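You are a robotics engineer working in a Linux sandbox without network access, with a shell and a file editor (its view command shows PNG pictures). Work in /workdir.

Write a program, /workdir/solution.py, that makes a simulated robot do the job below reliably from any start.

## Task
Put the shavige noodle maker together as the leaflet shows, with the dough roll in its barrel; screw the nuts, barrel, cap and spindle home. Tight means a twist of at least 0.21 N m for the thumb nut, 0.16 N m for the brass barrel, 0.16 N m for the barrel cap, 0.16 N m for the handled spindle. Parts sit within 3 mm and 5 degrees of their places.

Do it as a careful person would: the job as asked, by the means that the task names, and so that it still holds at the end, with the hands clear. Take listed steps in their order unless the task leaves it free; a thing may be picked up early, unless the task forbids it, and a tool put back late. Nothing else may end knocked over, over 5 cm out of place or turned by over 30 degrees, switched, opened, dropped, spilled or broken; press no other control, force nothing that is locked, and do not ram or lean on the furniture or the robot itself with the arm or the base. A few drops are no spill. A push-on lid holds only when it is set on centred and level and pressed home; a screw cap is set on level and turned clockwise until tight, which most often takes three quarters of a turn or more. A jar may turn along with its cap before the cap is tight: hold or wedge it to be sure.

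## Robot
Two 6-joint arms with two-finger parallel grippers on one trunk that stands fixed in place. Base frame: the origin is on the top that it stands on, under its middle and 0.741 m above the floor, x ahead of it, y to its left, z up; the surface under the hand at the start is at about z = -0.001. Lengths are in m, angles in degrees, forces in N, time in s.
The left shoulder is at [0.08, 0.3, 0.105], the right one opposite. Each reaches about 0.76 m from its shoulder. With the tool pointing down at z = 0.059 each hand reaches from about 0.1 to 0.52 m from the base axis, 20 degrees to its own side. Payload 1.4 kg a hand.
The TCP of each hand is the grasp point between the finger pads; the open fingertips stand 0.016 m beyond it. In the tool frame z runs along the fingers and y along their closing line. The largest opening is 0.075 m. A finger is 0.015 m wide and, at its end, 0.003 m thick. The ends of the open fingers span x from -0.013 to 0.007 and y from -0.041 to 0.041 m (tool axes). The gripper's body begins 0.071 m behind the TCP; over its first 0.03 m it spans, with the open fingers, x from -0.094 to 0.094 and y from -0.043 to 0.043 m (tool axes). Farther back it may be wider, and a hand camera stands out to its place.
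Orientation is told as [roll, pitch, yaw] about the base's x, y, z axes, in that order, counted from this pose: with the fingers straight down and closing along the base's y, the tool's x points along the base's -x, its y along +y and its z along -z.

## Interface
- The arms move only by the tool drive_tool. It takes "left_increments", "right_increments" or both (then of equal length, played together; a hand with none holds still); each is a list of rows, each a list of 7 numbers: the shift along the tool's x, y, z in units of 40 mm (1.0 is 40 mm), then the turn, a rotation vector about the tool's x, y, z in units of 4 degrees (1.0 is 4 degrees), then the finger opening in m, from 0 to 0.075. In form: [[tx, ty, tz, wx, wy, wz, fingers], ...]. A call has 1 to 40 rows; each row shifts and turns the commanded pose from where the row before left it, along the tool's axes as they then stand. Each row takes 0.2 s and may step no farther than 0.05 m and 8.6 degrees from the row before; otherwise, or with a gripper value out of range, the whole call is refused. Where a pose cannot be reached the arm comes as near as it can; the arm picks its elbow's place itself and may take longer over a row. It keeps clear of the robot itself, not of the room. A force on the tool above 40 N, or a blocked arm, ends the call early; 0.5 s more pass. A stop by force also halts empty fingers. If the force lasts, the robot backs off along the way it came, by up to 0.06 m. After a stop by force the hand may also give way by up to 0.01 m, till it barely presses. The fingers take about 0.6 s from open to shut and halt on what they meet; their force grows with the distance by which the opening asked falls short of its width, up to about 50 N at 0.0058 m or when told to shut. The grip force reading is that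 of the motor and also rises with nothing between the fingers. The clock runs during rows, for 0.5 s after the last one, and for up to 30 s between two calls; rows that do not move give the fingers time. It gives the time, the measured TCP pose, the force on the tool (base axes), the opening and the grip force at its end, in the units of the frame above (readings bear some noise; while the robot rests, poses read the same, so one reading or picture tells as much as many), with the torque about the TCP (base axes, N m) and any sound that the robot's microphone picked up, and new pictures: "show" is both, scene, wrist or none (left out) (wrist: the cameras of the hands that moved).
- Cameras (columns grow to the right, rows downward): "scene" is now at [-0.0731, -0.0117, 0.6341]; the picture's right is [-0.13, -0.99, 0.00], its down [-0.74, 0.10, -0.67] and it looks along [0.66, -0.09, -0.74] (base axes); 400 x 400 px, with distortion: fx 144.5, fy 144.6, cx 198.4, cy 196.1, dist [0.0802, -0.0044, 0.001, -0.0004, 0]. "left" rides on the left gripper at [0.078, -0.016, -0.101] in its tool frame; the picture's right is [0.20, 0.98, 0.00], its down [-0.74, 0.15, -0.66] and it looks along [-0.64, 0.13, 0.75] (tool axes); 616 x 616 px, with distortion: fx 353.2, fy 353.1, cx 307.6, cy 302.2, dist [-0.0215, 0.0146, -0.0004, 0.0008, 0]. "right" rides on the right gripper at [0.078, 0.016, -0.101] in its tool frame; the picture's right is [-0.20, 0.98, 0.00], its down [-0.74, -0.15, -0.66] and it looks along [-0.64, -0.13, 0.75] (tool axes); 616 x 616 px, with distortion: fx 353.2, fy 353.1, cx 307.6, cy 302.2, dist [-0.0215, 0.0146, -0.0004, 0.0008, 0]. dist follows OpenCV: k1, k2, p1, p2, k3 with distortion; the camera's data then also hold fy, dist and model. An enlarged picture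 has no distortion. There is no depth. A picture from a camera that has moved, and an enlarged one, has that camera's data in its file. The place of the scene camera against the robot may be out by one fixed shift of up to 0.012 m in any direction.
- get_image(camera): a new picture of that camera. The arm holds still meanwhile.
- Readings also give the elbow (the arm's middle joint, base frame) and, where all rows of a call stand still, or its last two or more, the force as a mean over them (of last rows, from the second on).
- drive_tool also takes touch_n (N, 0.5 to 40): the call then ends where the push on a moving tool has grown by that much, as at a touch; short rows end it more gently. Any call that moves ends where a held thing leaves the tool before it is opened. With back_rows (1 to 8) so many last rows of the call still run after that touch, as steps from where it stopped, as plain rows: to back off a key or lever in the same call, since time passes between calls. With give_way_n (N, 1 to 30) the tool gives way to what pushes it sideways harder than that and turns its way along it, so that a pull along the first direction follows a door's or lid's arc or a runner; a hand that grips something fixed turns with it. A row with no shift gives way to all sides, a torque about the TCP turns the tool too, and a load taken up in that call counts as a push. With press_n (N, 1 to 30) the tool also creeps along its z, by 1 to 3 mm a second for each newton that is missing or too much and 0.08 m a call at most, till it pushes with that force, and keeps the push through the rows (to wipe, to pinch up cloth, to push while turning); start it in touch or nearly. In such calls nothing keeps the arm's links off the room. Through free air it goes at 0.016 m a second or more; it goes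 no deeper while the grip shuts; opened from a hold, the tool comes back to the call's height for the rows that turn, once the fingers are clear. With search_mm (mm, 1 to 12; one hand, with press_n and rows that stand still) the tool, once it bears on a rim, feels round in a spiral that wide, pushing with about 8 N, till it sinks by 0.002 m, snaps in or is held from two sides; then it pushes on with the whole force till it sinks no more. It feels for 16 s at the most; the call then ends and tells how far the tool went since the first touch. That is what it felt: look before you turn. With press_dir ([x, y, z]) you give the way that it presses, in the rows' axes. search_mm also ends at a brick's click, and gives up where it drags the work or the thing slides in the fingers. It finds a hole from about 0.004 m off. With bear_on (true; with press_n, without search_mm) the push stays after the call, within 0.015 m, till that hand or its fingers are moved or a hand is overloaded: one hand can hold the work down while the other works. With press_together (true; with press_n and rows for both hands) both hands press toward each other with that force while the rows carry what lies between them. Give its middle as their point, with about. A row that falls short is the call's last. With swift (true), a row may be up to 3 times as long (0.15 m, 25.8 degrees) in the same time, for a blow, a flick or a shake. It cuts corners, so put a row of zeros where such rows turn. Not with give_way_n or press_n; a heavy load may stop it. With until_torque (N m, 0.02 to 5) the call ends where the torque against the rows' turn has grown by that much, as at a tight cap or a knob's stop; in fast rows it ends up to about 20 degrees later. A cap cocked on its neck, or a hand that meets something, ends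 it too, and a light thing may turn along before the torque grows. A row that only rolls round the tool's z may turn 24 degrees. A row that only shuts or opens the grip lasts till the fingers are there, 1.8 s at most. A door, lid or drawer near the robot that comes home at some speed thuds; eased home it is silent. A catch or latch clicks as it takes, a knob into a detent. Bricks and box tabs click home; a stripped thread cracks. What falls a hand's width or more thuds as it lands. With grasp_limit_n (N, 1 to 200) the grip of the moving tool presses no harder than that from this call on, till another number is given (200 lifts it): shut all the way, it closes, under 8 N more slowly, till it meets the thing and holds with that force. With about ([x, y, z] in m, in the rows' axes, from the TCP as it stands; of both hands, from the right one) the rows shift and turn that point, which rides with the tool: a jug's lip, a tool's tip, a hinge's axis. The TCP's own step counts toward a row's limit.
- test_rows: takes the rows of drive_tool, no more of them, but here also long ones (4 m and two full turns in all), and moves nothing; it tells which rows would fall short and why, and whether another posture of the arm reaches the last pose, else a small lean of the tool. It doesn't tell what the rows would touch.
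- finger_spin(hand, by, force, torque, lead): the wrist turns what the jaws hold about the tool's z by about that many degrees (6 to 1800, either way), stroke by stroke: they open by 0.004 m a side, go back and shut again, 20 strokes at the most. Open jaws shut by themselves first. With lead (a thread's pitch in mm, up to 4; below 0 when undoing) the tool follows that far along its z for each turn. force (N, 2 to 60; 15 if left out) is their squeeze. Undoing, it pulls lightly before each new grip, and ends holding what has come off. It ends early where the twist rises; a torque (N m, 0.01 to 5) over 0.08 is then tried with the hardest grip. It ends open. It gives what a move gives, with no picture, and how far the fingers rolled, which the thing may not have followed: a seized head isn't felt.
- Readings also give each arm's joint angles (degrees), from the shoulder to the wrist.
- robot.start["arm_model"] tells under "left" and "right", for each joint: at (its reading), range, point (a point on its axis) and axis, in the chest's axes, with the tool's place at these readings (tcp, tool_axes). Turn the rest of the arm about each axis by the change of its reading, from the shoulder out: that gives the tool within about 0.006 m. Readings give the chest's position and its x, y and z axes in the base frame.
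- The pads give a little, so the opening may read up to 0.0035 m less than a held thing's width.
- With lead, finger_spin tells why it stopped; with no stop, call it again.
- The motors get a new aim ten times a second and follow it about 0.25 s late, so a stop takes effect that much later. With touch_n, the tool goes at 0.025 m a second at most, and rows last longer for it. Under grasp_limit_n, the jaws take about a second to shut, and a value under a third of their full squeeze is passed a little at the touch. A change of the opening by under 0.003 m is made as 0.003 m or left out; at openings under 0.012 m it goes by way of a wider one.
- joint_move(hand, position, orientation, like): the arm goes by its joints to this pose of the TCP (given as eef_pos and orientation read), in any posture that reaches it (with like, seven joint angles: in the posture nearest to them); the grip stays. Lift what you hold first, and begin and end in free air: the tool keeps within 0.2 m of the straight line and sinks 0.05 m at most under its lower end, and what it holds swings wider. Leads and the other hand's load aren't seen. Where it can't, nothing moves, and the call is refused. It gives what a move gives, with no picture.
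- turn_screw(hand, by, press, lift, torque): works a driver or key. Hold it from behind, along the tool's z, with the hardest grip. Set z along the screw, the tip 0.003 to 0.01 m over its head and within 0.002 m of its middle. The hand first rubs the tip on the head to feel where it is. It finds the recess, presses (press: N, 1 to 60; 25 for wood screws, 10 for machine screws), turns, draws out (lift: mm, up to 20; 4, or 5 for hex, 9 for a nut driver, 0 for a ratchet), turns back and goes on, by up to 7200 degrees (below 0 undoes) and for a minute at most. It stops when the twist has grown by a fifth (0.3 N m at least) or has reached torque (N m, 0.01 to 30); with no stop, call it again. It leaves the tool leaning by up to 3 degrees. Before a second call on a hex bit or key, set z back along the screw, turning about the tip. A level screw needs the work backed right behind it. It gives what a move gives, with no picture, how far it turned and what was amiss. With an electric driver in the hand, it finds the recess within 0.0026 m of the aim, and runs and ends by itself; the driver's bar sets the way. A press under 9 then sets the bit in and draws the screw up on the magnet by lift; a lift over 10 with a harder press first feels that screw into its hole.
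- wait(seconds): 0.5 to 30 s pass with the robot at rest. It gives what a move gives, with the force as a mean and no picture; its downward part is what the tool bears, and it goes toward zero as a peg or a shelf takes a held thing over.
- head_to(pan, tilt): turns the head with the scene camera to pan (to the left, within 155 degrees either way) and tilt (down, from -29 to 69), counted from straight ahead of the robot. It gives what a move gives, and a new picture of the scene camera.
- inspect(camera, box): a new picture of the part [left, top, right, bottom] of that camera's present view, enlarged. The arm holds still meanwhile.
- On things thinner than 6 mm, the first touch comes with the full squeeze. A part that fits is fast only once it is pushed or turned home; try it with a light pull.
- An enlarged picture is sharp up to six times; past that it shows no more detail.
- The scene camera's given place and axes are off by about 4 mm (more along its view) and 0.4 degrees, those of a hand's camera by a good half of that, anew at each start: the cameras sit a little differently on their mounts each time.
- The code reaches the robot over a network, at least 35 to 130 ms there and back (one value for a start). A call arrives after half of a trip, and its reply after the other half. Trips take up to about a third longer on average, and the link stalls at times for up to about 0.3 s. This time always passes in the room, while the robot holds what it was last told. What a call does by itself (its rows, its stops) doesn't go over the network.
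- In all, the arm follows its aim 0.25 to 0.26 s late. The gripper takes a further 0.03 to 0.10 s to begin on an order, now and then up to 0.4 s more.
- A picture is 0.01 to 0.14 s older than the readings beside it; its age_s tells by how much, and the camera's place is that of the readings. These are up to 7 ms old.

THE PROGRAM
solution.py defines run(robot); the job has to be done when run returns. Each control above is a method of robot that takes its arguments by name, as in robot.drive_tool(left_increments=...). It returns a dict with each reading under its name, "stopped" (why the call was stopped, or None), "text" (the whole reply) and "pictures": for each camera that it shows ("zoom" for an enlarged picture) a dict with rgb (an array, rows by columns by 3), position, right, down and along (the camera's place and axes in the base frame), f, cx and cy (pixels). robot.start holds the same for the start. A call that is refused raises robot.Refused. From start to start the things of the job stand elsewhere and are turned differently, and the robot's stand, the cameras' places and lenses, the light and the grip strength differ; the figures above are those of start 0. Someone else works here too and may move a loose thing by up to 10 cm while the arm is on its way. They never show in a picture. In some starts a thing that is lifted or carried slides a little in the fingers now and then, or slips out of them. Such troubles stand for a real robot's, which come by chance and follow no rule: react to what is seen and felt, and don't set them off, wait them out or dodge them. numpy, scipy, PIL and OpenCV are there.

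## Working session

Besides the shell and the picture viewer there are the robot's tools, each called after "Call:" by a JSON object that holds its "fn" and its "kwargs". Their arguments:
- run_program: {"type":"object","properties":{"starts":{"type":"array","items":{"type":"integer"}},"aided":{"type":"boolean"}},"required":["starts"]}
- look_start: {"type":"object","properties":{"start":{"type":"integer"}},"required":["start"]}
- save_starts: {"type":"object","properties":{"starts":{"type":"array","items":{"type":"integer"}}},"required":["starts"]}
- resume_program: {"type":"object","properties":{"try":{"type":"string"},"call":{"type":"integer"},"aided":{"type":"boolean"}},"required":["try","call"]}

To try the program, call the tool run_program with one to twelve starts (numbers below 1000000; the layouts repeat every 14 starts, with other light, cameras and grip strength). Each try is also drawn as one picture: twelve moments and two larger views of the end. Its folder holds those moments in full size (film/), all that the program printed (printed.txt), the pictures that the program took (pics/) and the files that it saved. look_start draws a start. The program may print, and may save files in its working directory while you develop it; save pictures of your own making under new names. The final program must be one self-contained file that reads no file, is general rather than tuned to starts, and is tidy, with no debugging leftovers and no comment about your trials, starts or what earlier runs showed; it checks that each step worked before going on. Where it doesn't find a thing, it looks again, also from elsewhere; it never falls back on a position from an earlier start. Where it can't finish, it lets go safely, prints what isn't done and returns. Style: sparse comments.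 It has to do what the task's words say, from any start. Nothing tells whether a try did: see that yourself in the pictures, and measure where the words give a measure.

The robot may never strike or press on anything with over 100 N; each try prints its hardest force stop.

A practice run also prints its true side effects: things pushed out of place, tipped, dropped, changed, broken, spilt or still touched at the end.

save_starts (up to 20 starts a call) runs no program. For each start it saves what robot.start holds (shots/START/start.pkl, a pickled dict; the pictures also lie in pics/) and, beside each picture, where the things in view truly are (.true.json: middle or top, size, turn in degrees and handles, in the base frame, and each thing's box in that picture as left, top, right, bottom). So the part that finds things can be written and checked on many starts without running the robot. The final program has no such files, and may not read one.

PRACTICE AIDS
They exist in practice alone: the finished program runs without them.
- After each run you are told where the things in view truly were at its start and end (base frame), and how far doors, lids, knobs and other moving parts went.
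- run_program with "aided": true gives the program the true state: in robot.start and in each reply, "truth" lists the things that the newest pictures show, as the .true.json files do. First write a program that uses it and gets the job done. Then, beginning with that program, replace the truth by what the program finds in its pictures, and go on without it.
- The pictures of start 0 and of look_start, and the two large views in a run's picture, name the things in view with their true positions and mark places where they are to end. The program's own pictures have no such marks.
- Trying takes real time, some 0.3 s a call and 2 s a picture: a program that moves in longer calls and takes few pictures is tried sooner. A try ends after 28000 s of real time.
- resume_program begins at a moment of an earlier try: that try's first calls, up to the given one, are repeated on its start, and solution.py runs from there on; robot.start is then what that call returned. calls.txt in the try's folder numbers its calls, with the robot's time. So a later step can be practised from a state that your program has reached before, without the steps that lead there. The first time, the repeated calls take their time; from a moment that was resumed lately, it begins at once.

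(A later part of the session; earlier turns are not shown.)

```bash
cd /workdir && wc -l dev/*.py tools/*
```

```text
    83 dev/a_geom.py
     8 dev/aid.py
   141 dev/b_solids.py
    41 dev/c_shapes.py
   157 dev/d_vision.py
    24 dev/dbg.py
    60 dev/devtools.py
    72 dev/e_chain.py
    99 dev/exp1.py
    70 dev/f_body.py
    21 dev/fake.py
   152 dev/g_arm.py
   167 dev/h_bench.py
   109 dev/i_sight.py
   126 dev/j_find.py
   125 dev/k_survey.py
    35 dev/kin0.py
   131 dev/l_plan.py
   188 dev/m_hands.py
   187 dev/n_screw.py
   186 dev/o_job.py
    19 dev/offl.py
   108 dev/old_hands.py
    38 dev/refine.py
    18 dev/simple.py
    22 tools/dry.py
     4 tools/ed.py
    41 tools/errfit.py
    21 tools/errfit2.py
     3 tools/last.sh
    19 tools/lm.py
    12 tools/mont.py
     5 tools/par.sh
    15 tools/show.py
    13 tools/sol_dev.py
    20 tools/tumble.py
    10 tools/worlds.py
  2550 total
```

```bash
cd /workdir && cat dev/a_geom.py dev/b_solids.py dev/c_shapes.py
```

```text
import copy

import cv2
import numpy as np
from scipy import ndimage
from scipy.optimize import least_squares, linear_sum_assignment
from scipy.spatial import ConvexHull
from scipy.spatial.transform import Rotation

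MM = 0.001
DEG = np.pi / 180
TWIST = np.array([MM, MM, MM, DEG, DEG, DEG])
X, Y, Z = np.eye(3)
DOWN = np.diag([-1.0, 1.0, -1.0])
norm = np.linalg.norm


class Trouble(Exception):
    """A step did not work out."""


def unit(v):
    return v / np.maximum(norm(v, axis=-1, keepdims=True), 1e-12)


def rot(vector):
    return Rotation.from_rotvec(np.reshape(vector, (-1, 3))).as_matrix().reshape(np.shape(vector) + (3,))


def rotvec(matrix):
    return Rotation.from_matrix(matrix).as_rotvec()


def frame(p=(0, 0, 0), R=np.eye(3)):
    p, R = np.asarray(p, float), np.asarray(R, float)
    T = np.zeros(np.broadcast_shapes(p.shape[:-1], R.shape[:-2]) + (4, 4))
    T[..., :3, :3], T[..., :3, 3], T[..., 3, 3] = R, p, 1
    return T


def inv(T):
    return np.linalg.inv(T)


def apply(T, points):
    return np.asarray(points) @ T[:3, :3].T + T[:3, 3]


def shifted(T, by):
    return frame(by) @ T


def nudged(T, twist):
    """T shifted and turned about its own origin, both along the outer axes."""
    return frame(T[:3, 3] + twist[:3], rot(twist[3:]) @ T[:3, :3])


def gap(T, U):
    """The twist that takes T to U."""
    return np.r_[U[:3, 3] - T[:3, 3], rotvec(U[:3, :3] @ T[:3, :3].T)]


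def turned(T, point, vector):
    return frame(point, rot(vector)) @ frame(-np.asarray(point)) @ T


def swing(a, b):
    """The shortest rotation vector from direction a to direction b."""
    axis = np.cross(a, b)
    return unit(axis) * np.arctan2(norm(axis), np.dot(a, b))


def heading(v):
    return np.arctan2(v[1], v[0])


def wrap(angle, period=2 * np.pi):
    return (angle + period / 2) % period - period / 2


def grip_axes(yaw, lean):
    """Tool axes with a level closing line and the fingers leaning towards the heading yaw."""
    return rot(np.multiply.outer(yaw, Z)) @ rot(np.multiply.outer(-lean, Y)) @ DOWN
from a_geom import *


class Turned:
    """A solid of revolution. Profile rows: radius and height in mm, and how well that rim shows."""

    def __init__(self, profile, at=np.eye(4), flank=1.0):
        profile = np.array(profile, float)
        self.r, self.z, self.weight = profile[:, 0] * MM, profile[:, 1] * MM, profile[:, 2]
        self.dr, self.dz = np.roll(self.r, -1) - self.r, np.roll(self.z, -1) - self.z
        self.normal = unit(np.c_[self.dz, -self.dr])
        self.at, self.back, self.flank = at, inv(at), flank
        self.middle = Z * (self.z.max() + self.z.min()) / 2
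        self.reach = np.hypot(self.r.max(), np.ptp(self.z) / 2)

    def ring(self, r, z, angle):
        r, z, angle = np.broadcast_arrays(r, z, angle)
        return apply(self.at, np.c_[r * np.cos(angle), r * np.sin(angle), z])

    def edges(self, eye, step):
        """Rows of point, tangent and weight along the rims and flanks."""
        eye, rows = apply(self.back, eye), [np.zeros((0, 7))]
        lift = 2e-5 * unit(self.normal + np.roll(self.normal, 1, 0))
        for k in np.flatnonzero(self.weight):
            n = int(np.clip(2 * np.pi * self.r[k] / step, 10, 160))
            angle = np.arange(n) * 2 * np.pi / n
            along = np.c_[-np.sin(angle), np.cos(angle), 0 * angle] @ self.at[:3, :3].T
            rows.append(np.c_[self.ring(self.r[k] + lift[k, 0], self.z[k] + lift[k, 1], angle), along,
                              np.full(n, self.weight[k])])
        for k in np.flatnonzero((self.dz > 2.5 * MM) & (self.flank > 0)):
            nr, nz = self.normal[k]
            cos = (nr * self.r[k] - nz * (eye[2] - self.z[k])) / (nr * np.hypot(*eye[:2]) + 1e-12)
            if abs(cos) < 1:
                n = max(2, int(self.dz[k] * np.hypot(*eye[:2]) / norm(eye) / step))
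                s = (np.arange(n) + 0.5) / n
                for sign in (-1, 1):
                    p = self.ring(self.r[k] + s * self.dr[k] + 2e-5, self.z[k] + s * self.dz[k],
                                  heading(eye) + sign * np.arccos(cos))
                    rows.append(np.c_[p, np.tile(unit(p[-1] - p[0]), (n, 1)), np.full(n, self.flank)])
        return np.vstack(rows)

    def hides(self, eye, points):
        p = apply(self.back, points)
        d = apply(self.back, eye) - p
        hidden = norm(np.cross(p - self.middle, unit(d)), axis=1) < self.reach
        p, d = p[hidden].T[..., None], d[hidden].T[..., None]
        flat = self.dz == 0
        with np.errstate(all="ignore"):
            t = (self.z[flat] - p[2]) / d[2]
            s = (np.hypot(p[0] + t * d[0], p[1] + t * d[1]) - self.r[flat]) / self.dr[flat]
            hit = ((t > 0) & (t < 1) & (s >= 0) & (s <= 1)).any(1)
            z, dz, slope = self.z[~flat], self.dz[~flat], self.dr[~flat] / self.dz[~flat]
            r, dr = self.r[~flat] + slope * (p[2] - z), slope * d[2]
            a, b = d[0] ** 2 + d[1] ** 2 - dr ** 2, p[0] * d[0] + p[1] * d[1] - r * dr
            root = np.sqrt(b ** 2 - a * (p[0] ** 2 + p[1] ** 2 - r ** 2))
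            for t in ((root - b) / a, (-root - b) / a):
                s = (p[2] + t * d[2] - z) / dz
                hit |= ((t > 0) & (t < 1) & (s >= 0) & (s <= 1)).any(1)
        hidden[hidden] = hit
        return hidden

    def skin(self, step):
        rings = []
        for r, z, dr, dz, out in zip(self.r, self.z, self.dr, self.dz, 1e-4 * self.normal):
            n = int(np.ceil(np.hypot(dr, dz) / step)) if r + dr / 2 > 0 else 0
            for s in (np.arange(n) + 0.5) / max(n, 1):
                m = max(4, int(2 * np.pi * (r + s * dr) / step))
                rings.append(self.ring(r + s * dr + out[0], z + s * dz + out[1], np.arange(m) * 2 * np.pi / m))
        return np.vstack(rings)

    def distance(self, points):
        p = apply(self.back, points)
        r, z = np.hypot(p[..., :1], p[..., 1:2]) - self.r, p[..., 2:] - self.z
        s = np.clip((r * self.dr + z * self.dz) / (self.dr ** 2 + self.dz ** 2), 0, 1)
        crossings = ((z >= 0) != (z >= self.dz)) & ((r * self.dz - z * self.dr) * self.dz < 0)
        return np.hypot(r - s * self.dr, z - s * self.dz).min(-1) * (1 - 2 * (crossings.sum(-1) % 2))


class Block:
    """A convex solid from its corners in mm; lines name the pairs of corners whose edges show."""

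    def __init__(self, corners, at=np.eye(4), lines=()):
        self.corners = apply(at, np.array(corners, float) * MM)
        hull = ConvexHull(self.corners)
        self.planes, self.faces, self.lines = np.unique(hull.equations.round(7), axis=0), hull.simplices, lines

    def edges(self, eye, step):
        rows = [np.zeros((0, 7))]
        for line in self.lines:
            a, b = self.corners[list(line)]
            n = max(2, int(norm(b - a) / step))
            p = a + np.outer((np.arange(n) + 0.5) / n, b - a)
            rows.append(np.c_[p + 2e-3 * (p - self.corners.mean(0)), np.tile(unit(b - a), (n, 1)), np.ones(n)])
        return np.vstack(rows)

    def hides(self, eye, points):
        near, far = points @ self.planes[:, :3].T + self.planes[:, 3], self.planes @ np.r_[eye, 1]
        t = near / np.where(near == far, 1e-12, near - far)
        enter, leave = np.where(near > 0, t, 0).max(1), np.where(far > 0, t, 1).min(1)
        return (enter < leave) & ~((near > 0) & (far > 0)).any(1)

    def skin(self, step):
        points = [self.corners]
        for a, b, c in self.corners[self.faces]:
            n = int(max(norm(b - a), norm(c - a), norm(c - b)) / step) + 1
            i, j = np.triu_indices(n + 1)
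            points.append(a + np.outer(i / n, b - a) + np.outer(1 - j / n, c - a))
        points = np.vstack(points)
        return points[np.unique(np.round(points / step), axis=0, return_index=True)[1]]

    def distance(self, points):
        return (points @ self.planes[:, :3].T + self.planes[:, 3]).max(-1)


class Group:
    """Solids set at a pose within a larger body."""

    def __init__(self, solids, at):
        self.solids, self.at, self.back = solids, at, inv(at)

    def edges(self, eye, step):
        rows = np.vstack([s.edges(apply(self.back, eye), step) for s in self.solids])
        return np.c_[apply(self.at, rows[:, :3]), rows[:, 3:6] @ self.at[:3, :3].T, rows[:, 6]]

    def hides(self, eye, points):
        return hidden([(self.solids, self.at)], eye, points)


def box(xs, ys, zs):
    return [(x, y, z) for x in xs for y in ys for z in zs]


def hidden(bodies, eye, points):
    """Which points lie behind one of the bodies, given as (solids, pose)."""
    mask = np.zeros(len(points), bool)
    for solids, pose in bodies:
        back = inv(pose)
        local_eye, local = apply(back, eye), apply(back, points)
        for solid in solids:
            mask[~mask] = solid.hides(local_eye, local[~mask])
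    return mask
from b_solids import *

THIRDS = [frame(R=rot(Z * a * DEG)) for a in (0, 120, 240)]
STUDS = [T @ frame((0.066, 0, 0)) for T in THIRDS]
ACROSS = frame((0, 0, 0.0665), rot(Y * np.pi / 2))
SHAPES = {
    "base": [Turned([(0, 0, 0), (84, 0, 0), (85, 1.3, .4), (85, 10, 1), (83, 12, .5), (0, 12, 0)]),
             Turned([(32.1, 12.1, .4), (36.8, 12.1, .3), (36.8, 15.3, 0), (36.2, 16, .5), (33.6, 16, .5),
                     (32.1, 14.4, .5)], flank=0)]
    + [Turned([(0, 12.1, 0), (4, 12.1, .5), (4, 77.5, 0), (0, 77.5, 0)], T, .7) for T in STUDS]
    + [Turned([(0, 77.5, 0), (4, 77.5, 3), (4, 93, 0), (3, 95, 3), (0, 95, 0)], T, 3) for T in STUDS],
    "cup": [Turned([(0, 0, 0), (29.5, 0, 0), (31, 1.6, .5), (31, 29.2, .4), (30.4, 30, 1), (29, 30, .5),
                    (28.3, 29.2, .4), (28.3, 2.7, 0), (0, 2.7, 0)], flank=.3)],
    "leg": [Turned([(4.65, 0, 0), (11.4, 0, 0), (12, 0.6, 1), (12, 59.3, .5), (11.4, 60, .5), (6.15, 60, .5),
                    (4.65, 58.5, 1)])],
    "collar": [Turned([(18, 0, 0), (29.7, 0.3, 1), (29.7, 8, 1), (24.6, 8, 0), (24.6, 19, .3), (24, 20, .5),
                       (22.4, 20, .3), (21.2, 19, .5), (21.2, 16, 0), (18, 16, .5)])]
    + [Turned([(4.8, 0.3, .5), (13, 0.3, 1), (13, 7.4, 1), (12.4, 8, 0), (5.4, 8, 0), (4.8, 7.4, 2)], T) for T in STUDS]
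    + [Block(box((28, 57), (-8.8, 8.8), (0.3, 7.2)), T, [(0, 4), (1, 5), (2, 6), (3, 7)]) for T in THIRDS],
    "nut": [Turned([(4.4, 0, 0), (9, 0, 0), (9, 5, 0), (13.8, 5.5, .3), (13.8, 15.2, .2), (13.27, 16, 1), (4.85, 16, .6),
                    (4.4, 15.4, .6)], flank=.2)],
    "sieve": [Turned([(0, 0, 0), (19.5, 0, 0), (20.5, 1, .4), (20.5, 12, 1), (17.5, 12, .5), (17.5, 3, 0), (0, 3, 0)],
                     flank=.2)],
    "barrel": [Turned([(26, 0, .5), (29.3, 0.2, 1), (29.3, 12.3, .5), (28.6, 12.5, 0), (28.6, 15.2, 0), (27.9, 16, .5),
                       (24.5, 16.1, .5), (24.5, 74.5, 0), (24, 75, 1), (22.5, 75, .5), (21.5, 74, 1),
                       (21.5, 12, 0), (26, 12, 0)])],
    "dough": [Turned([(0, 0, 0), (18, 0, 1), (19, 5, 0), (19, 31, 0), (18, 36, 1), (0, 36, 0)])],
    "piston": [Turned([(0, 0, 0), (19, 0, 0), (20.5, 1.5, 1), (20.5, 13, 1), (19.5, 14, .5), (0, 14, 0)]),
               Turned([(0, 14, 0), (7, 14, 0), (7, 24.5, 1), (6, 25.5, 1), (0, 25.5, 0)], flank=.2)],
    "cap": [Turned([(26, 0, .5), (29.3, 0.7, 1), (29.3, 20.5, .4), (28.9, 21, 0), (28.9, 24.2, .6), (28.2, 25, 1),
                    (12, 25, .2), (12, 40.2, .6), (11.3, 41, 1), (8, 41, .5), (6.65, 39.3, 1), (6.65, 21, 0),
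                    (26, 21, 0)])],
    "holder": [Turned([(0, 0, 0), (25.75, 0.5, 1), (25.75, 35, 1), (24.75, 36, 0), (7.75, 36, .5), (6.75, 35, 1),
                       (6.75, 6, 0), (0, 6, 0)])],
    "spindle": [Turned([(0, -52, 0), (5, -52, 1), (7.5, -48.75, 0), (8.3, -31, 0), (7, -10, 0), (7, 10, 0), (8.3, 31, 0),
                        (7.5, 48.75, 0), (5, 52, 1), (0, 52, 0)], ACROSS),
                Turned([(0, 0, 0), (5, 0, 1), (6, 1, 0), (6, 56.5, 0), (10, 56.5, 1), (10, 75, .5), (8, 77, .5),
                        (0, 77, 0)], flank=.7)],
    "saucer": [Turned([(0, 0, 0), (40, 0, .3), (40, 4, 1), (0, 4, 0)], flank=0)],
    "plate": [Block(box((-42, 42), (-107, 107), (-10, 4))), Block(box((-36, 36), (-100, 100), (0, 20)))],
}
```

```bash
cd /workdir && cat dev/d_vision.py dev/e_chain.py dev/f_body.py
```

```text
from c_shapes import *


class View:
    """An undistorted picture, the pose of its camera and the bodies that may stand in the way."""

    BINS = 12

    def __init__(self, rgb, f, centre, pose, screens=(), valid=None):
        self.rgb, self.f, self.centre, self.pose = rgb, f, np.array(centre, float), pose
        self.screens = list(screens)
        self.valid = np.ones(rgb.shape[:2], bool) if valid is None else valid
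        smooth = cv2.GaussianBlur(np.sqrt(rgb.astype(np.float32) + 8), (0, 0), 0.8)
        self.gx, self.gy = (cv2.Scharr(smooth, cv2.CV_32F, k, 1 - k) / 32 for k in (1, 0))
        self.grain = max(0.03, np.median(norm(self.gx[::3, ::3], axis=2)[self.valid[::3, ::3]]))
        self.maps = {}

    def behind(self, screens):
        twin = copy.copy(self)
        twin.screens = self.screens + screens
        return twin

    def project(self, points):
        c = (points - self.pose[:3, 3]) @ self.pose[:3, :3]
        return c[..., :2] / np.maximum(c[..., 2:], 1e-4) * self.f + self.centre

    def on_plane(self, pixels, z):
        x = (np.asarray(pixels, float) - self.centre) / self.f
        rays = np.concatenate([x, np.ones_like(x[..., :1])], -1) @ self.pose[:3, :3].T
        return self.pose[:3, 3] + rays * (z - self.pose[2, 3]) / rays[..., 2:]

    def sees(self, points):
        u, v = np.round(self.project(points)).astype(int).T
        seen = (u > 2) & (v > 2) & (u < self.valid.shape[1] - 3) & (v < self.valid.shape[0] - 3)
        seen[seen] = self.valid[v[seen], u[seen]]
        seen[seen] = ~hidden(self.screens, self.pose[:3, 3], points[seen])
        return seen

    def edge_maps(self, cell):
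        """For each direction, how near an edge of that direction is, on a grid of cell pixels."""
        if cell not in self.maps:
            xx, yy, xy = (cv2.GaussianBlur(cv2.transform(a * b, np.ones((1, 3))), (0, 0), 0.7) for a, b in
                          ((self.gx, self.gx), (self.gy, self.gy), (self.gx, self.gy)))
            power, angle = cv2.cartToPolar(xx - yy, 2 * xy)
            strength, maps = power / (power + float(4.5 * self.grain) ** 2), []
            for k in range(self.BINS):
                m = strength * np.exp(4 * np.cos(angle - 2 * np.pi * k / self.BINS) - 4)
                m = cv2.dilate(m, np.ones((cell | 1, cell | 1)))[::cell, ::cell]
                maps.append(np.pad(cv2.GaussianBlur(m, (0, 0), 0.8), 1))
            self.maps[cell] = np.array(maps)
        return self.maps[cell]

    def edges_across(self, pixels, normals, reach):
        """Offsets and strengths of the edges met along each normal."""
        steps = np.arange(-reach - 1, reach + 2)
        where = (pixels[:, None] + steps[:, None] * normals[:, None]).astype(np.float32)
        gx, gy = (cv2.remap(g, where, None, cv2.INTER_LINEAR) for g in (self.gx, self.gy))
        nx, ny = normals.T[..., None, None]
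        across, along = norm(gx * nx + gy * ny, axis=2), norm(gy * nx - gx * ny, axis=2)
        a, b, c = across[:, :-2], across[:, 1:-1], across[:, 2:]
        power = np.maximum(b ** 2 - 4 * along[:, 1:-1] ** 2, 0) * (b > a) * (b >= c)
        offsets = steps[1:-1] + np.clip((c - a) / np.maximum(4 * b - 2 * a - 2 * c, 1e-6), -0.5, 0.5)
        return offsets, power / (power + (3 * self.grain) ** 2)


class Outline:
    """The edges of a body as one view should show them."""

    def __init__(self, solids, pose, view, spacing=5):
        eye = view.pose[:3, 3]
        local_eye = apply(inv(pose), eye)
        rows = np.vstack([s.edges(local_eye, spacing * norm(local_eye) / view.f) for s in solids])
        rows = rows[~hidden([(solids, np.eye(4))], local_eye, rows[:, :3])]
        self.whole = rows[:, 6].sum()
        rows = rows[view.sees(apply(pose, rows[:, :3]))]
        self.points, self.weights = apply(pose, rows[:, :3]), rows[:, 6]
        self.pixels = view.project(self.points)
        along = view.project(self.points + 1e-5 * rows[:, 3:6] @ pose[:3, :3].T) - self.pixels
        self.normals = unit(along[:, ::-1] * [1, -1])
        self.bins = np.round(heading(self.normals.T) / np.pi * View.BINS).astype(int) % View.BINS
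        moves = [*np.eye(3)] + [np.cross(axis, self.points - pose[:3, 3]) for axis in np.eye(3)]
        self.flow = np.stack([(view.project(self.points + 1e-6 * m) - self.pixels) / 1e-6 for m in moves], -1)


class Fit:
    """A body's pose pulled onto the edges in some views.

    score is the share of its unhidden edges that the pictures show, seen the share that is unhidden,
    and info the inverse covariance that the pictures give for a twist of the pose.
    """

    def __init__(self, solids, pose, prior, views, widths=(4, 1.6, 0.8), start=None):
        self.pose = pose if start is None else start
        self.score, self.seen, self.info = 0.0, 0.0, np.zeros((6, 6))
        stiffness = inv(prior + 1e-12 * np.eye(6))
        for width in widths:
            lines = [(Outline(solids, self.pose, v), v) for v in views]
            whole = sum(o.whole for o, _ in lines)
            lines = [(o, v) for o, v in lines if len(o.weights) > 5]
            if not lines:
                self.score = self.seen = 0.0
                return
            found = [v.edges_across(o.pixels, o.normals, int(3 * width) + 2) for o, v in lines]
            offsets, strengths = (np.vstack(column) for column in zip(*found))
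            slope = np.vstack([np.einsum("nk,nkj->nj", o.normals, o.flow) for o, _ in lines])
            weights = np.concatenate([o.weights for o, _ in lines])
            trust = min(1.0, 60 / weights.sum())
            away, twist = gap(pose, self.pose), np.zeros(6)
            for sigma in np.maximum(width * np.array([1, 1, 0.85, 0.7, 0.6, 0.5, 0.5]), 0.7):
                misses = offsets - (slope @ twist)[:, None]
                likely = strengths * np.exp(-0.5 * (misses / sigma) ** 2)
                total = likely.sum(1)
                pull = weights * trust / (total + 0.15) / max(sigma / 1.4, 0.7) ** 2
                self.info = slope.T @ (slope * (pull * total)[:, None])
                push = slope.T @ (pull * (likely * misses).sum(1)) - stiffness @ (away + twist)
                twist = twist + np.linalg.solve(self.info + stiffness, push)
            self.pose = nudged(self.pose, twist)
            misses = offsets - (slope @ twist)[:, None]
            self.score = np.average((strengths * np.exp(-0.5 * (misses / 1.3) ** 2)).max(1), weights=weights)
            self.seen = weights.sum() / whole


def spread(shift, turn):
    """A covariance from deviations in mm and degrees, one for all axes or one for each."""
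    return np.diag(np.r_[np.ones(3) * shift * MM, np.ones(3) * turn * DEG] ** 2)


def slide(solids, pose, prior, view, cell, keep):
    """The best places for a body's outline when it is slid over the picture, as (score, pose)."""
    line = Outline(solids, pose, view, 3 + cell)
    if len(line.weights) < 8:
        return []
    pick = slice(None, None, len(line.weights) // 260 + 1)
    flow = np.average(line.flow, 0, line.weights)
    scatter = flow @ prior @ flow.T + np.eye(2)
    limit = np.minimum(3 * np.sqrt(np.diag(scatter)), 300) // cell + 1
    grid = cell * np.stack(np.meshgrid(*(np.arange(-n, n + 1) for n in limit)), -1)
    far = np.einsum("...i,ij,...j", grid, inv(scatter), grid)
    gain, near = prior @ flow.T @ inv(scatter), far < 10
    maps = view.edge_maps(cell)
    where = (line.pixels[pick, :, None] + line.flow[pick] @ gain @ grid[near].T) / cell + 1.5
    u, v = (np.clip(where[:, k], 0, maps.shape[2 - k] - 1).astype(int) for k in (0, 1))
    score = np.zeros(far.shape)
    score[near] = np.average(maps[line.bins[pick, None], v, u], 0, line.weights[pick]) * (1 - 0.008 * far[near])
    peaks = np.argwhere((score == ndimage.maximum_filter(score, 5)) & (score > 0.75 * score.max()))
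    peaks = sorted(map(tuple, peaks), key=lambda at: -score[at])[:keep]
    return [(score[at], nudged(pose, gain @ grid[at])) for at in peaks]


def locate(solids, guesses, prior, views, cell=4, keep=3):
    """The best fit of a body near any of the guessed poses."""
    starts = [(score, guess, start) for guess in guesses
              for score, start in slide(solids, guess, prior, views[0], cell, keep)]
    starts = sorted(starts, key=lambda s: -s[0])[:keep] or [(0, guesses[0], guesses[0])]
    widths = (1.2 * cell, 0.6 * cell, 1.4, 0.8)
    return max((Fit(solids, guess, prior, views, widths, start) for _, guess, start in starts),
               key=lambda fit: fit.score)
from d_vision import *


class Chain:
    """Kinematics of one arm: a yaw joint, three parallel pitch joints, a side tilt and a roll."""

    NEUTRAL = np.array([0, 0, 90, 0, 90, 0]) * DEG
    USED = [0, 1, 3, 4, 5, 6]
    FLEX = np.array([0, 1.7, 1.0, 4.6, 13, 0]) * DEG

    def __init__(self, model, chest):
        self.stand = np.eye(4)
        self.points = np.array(model["point"])[self.USED] + chest
        self.axes = unit(np.array(model["axis"])[self.USED])
        self.limits = np.array(model["range"])[self.USED] * DEG
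        self.zero = np.array(model["at"])[self.USED] * DEG
        self.home = frame(np.add(model["tcp"], chest), rot(rotvec(np.array(model["tool_axes"]).T)))
        links = self.links(self.NEUTRAL)
        self.points = np.array([apply(L, p) for L, p in zip(links, self.points)])
        self.axes = np.round([L[:3, :3] @ a for L, a in zip(links, self.axes)])
        self.home = links[-1] @ self.home
        self.zero = self.NEUTRAL
        self.wrist = np.array([self.points[4, 0], self.points[0, 1], self.points[5, 2]])

    def links(self, q):
        T, links = self.stand, []
        for j, (point, axis) in enumerate(zip(self.points, self.axes)):
            R = rot(np.multiply.outer(q[..., j] - self.zero[j], axis))
            T = T @ frame(point - R @ point, R)
            links.append(T)
        return np.stack(links, -3)

    def forward(self, q):
        return self.links(q)[..., -1, :, :] @ self.home

    def inverse(self, T):
        """Joint angles for tool poses, elbow up; nan where out of reach."""
        G = inv(self.stand) @ T @ inv(self.home)
        R = G[..., :3, :3]
        w = R @ self.wrist + G[..., :3, 3] - self.points[0]
        yaw = np.arctan2(w[..., 1], w[..., 0])
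        R = rot(np.multiply.outer(-yaw, Z)) @ R
        pitch = np.arctan2(-R[..., 2, 0], R[..., 0, 0])
        side = np.arcsin(np.clip(R[..., 1, 0], -1, 1))
        roll = np.arctan2(-R[..., 1, 2], R[..., 1, 1])
        foot, upper, fore, hand = np.diff(np.vstack([self.points[:4], self.wrist]) @ [1, 0, -1j])
        span = np.hypot(w[..., 0], w[..., 1]) - 1j * w[..., 2] - foot - hand * np.exp(1j * pitch)
        cos = (abs(span) ** 2 - abs(upper) ** 2 - abs(fore) ** 2) / (2 * abs(upper * fore))
        elbow = np.arccos(np.clip(cos, -1, 1)) - np.angle(fore / upper)
        shoulder = np.angle(span / (upper + fore * np.exp(1j * elbow)))
        q = np.stack([yaw, shoulder, elbow, wrap(pitch - shoulder - elbow), side, roll], -1)
        return np.where((abs(cos) < 1)[..., None], q * self.axes.sum(1) + self.zero, np.nan)

    def raised(self, q, height):
        """The posture with the tool that much higher, by shoulder and elbow alone."""
        goal, steps = self.forward(q)[:3, 3] + height * Z, np.eye(6)[1:3]
        for _ in range(4):
            here, *there = self.forward(np.vstack([q, q + 1e-6 * steps]))[:, :3, 3]
            effect = (there - here) / 1e-6
            q = q + np.linalg.solve(effect @ effect.T + 1e-3 * np.eye(2), effect @ (goal - here)) @ steps
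        return q

    def droop(self, q):
        """How far the hand's weight bends each joint beyond its reading."""
        links = self.links(q)[..., :3, :]
        points = np.einsum("...jab,jb->...ja", links[..., :3], self.points) + links[..., 3]
        axes = np.einsum("...jab,jb->...ja", links[..., :3], self.axes)
        return self.FLEX * (np.cross(Z, points[..., 5:, :] - points) * axes).sum(-1)

    def margin(self, q):
        """How far the nearest joint is from the end of its range."""
        return np.nan_to_num(np.minimum(q - self.limits[:, 0], self.limits[:, 1] - q), nan=-1.0).min(-1)
from e_chain import *


def finger(side):
    tip = [(5.8, 0, 16), (5.8, 2.5, 16), (-4.7, 0, 16), (-4.7, 2.5, 16)]
    knee = [(5.9, 0, -10.7), (5.9, 7.5, -10.7), (-17.6, 0, 1.2), (-17.6, 6, 1.2)]
    root = [(12, 5.7, -52), (6.1, 24.6, -52), (-77, 5.7, -52), (-77, 19.7, -52)]
    pieces = [(tip + knee, [(0, 1), (0, 2), (1, 5), (2, 6)]), (knee + root, [(2, 6)]),
              (box((-91, 12), (5, 33), (-68, -52)), [])]
    return [Block(np.multiply(corners, (1, side, 1)), lines=lines) for corners, lines in pieces]


def beads(a, b, radius, count):
    return np.c_[np.linspace(a, b, count), np.full(count, radius)]


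def dots(solids, steps):
    return np.vstack([np.insert(s.skin(step * MM), 3, step * MM / 6, 1) for s, step in zip(solids, steps)])


OPEN = 0.075
TIP = 0.012 * Z
FINGERS = {side: finger(side) for side in (-1, 1)}
PALM = [Block(box((-91, 9), (-46, 46), (-80, -60))), Block(box((-100, -12), (-32, 32), (-190, -80)))]
FINGER_DOTS = {side: dots(FINGERS[side], (6, 11, 16)) for side in FINGERS}
PALM_DOTS = dots(PALM[:1], (16,))
POLE = np.vstack([beads((0, 0, 0.02), (0, 0, 0.08), 0.062, 3), beads((0, 0, 0.1), (-0.02, 0, 0.6), 0.04, 14)])


def gripper(tool, width):
    return [(FINGERS[side], tool @ frame(Y * side * width / 2)) for side in FINGERS] + [(PALM, tool)]


def carried(poses, balls):
    """Balls (x, y, z, radius) as they lie for each of the poses."""
    centres = balls[:, :3] @ np.swapaxes(poses[..., :3, :3], -1, -2) + poses[..., None, :3, 3]
    return np.concatenate([centres, np.broadcast_to(balls[:, 3:], centres.shape[:-1] + (1,))], -1)


def apart(a, b):
    """The least distance between two sets of balls."""
    p, q = a[..., :3], np.swapaxes(b[..., :3], -1, -2)
    squares = (p ** 2).sum(-1, keepdims=True) + (q ** 2).sum(-2, keepdims=True) - 2 * p @ q
    return (np.sqrt(np.maximum(squares, 0)) - a[..., 3:] - b[..., None, :, 3]).min((-1, -2))


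class Hull:
    """The room that one arm takes up, as balls."""

    def __init__(self, chain, camera):
        self.chain = chain
        foot, shoulder, elbow, wrist, side, roll = chain.points
        self.links = [np.vstack([beads(foot * (1, 1, 0.2), foot, 0.042, 3), beads(shoulder, shoulder, 0.052, 1)]),
                      beads(shoulder, elbow, 0.04, 9),
                      np.vstack([beads(elbow, elbow + 0.06 * Z, 0.046, 3), beads(elbow + 0.06 * Z, wrist, 0.036, 9)]),
                      beads(wrist + 0.03 * X, side + 0.03 * Z, 0.043, 3),
                      beads(chain.wrist, roll + 0.03 * X, 0.036, 3)]
        self.lens = np.vstack([beads(camera + (0.01, 0, -0.011), camera, 0.021, 1),
                               beads(camera, (-0.02, 0, -0.115), 0.009, 7),
                               beads((-0.086, 0, -0.09), (-0.086, 0, -0.105), 0.022, 2)])

    def hand(self, width):
        fingers = [FINGER_DOTS[side] + (0, side * width / 2, 0, 0) for side in FINGERS]
        return np.vstack(fingers + [PALM_DOTS, self.lens])

    def balls(self, q, hand):
        """The balls of each link and, last, those of the hand."""
        links = self.chain.links(q)
        poses = [links[..., k, :, :] for k in range(5)] + [links[..., 5, :, :] @ self.chain.home]
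        return [carried(pose, balls) for pose, balls in zip(poses, self.links + [hand])]
```

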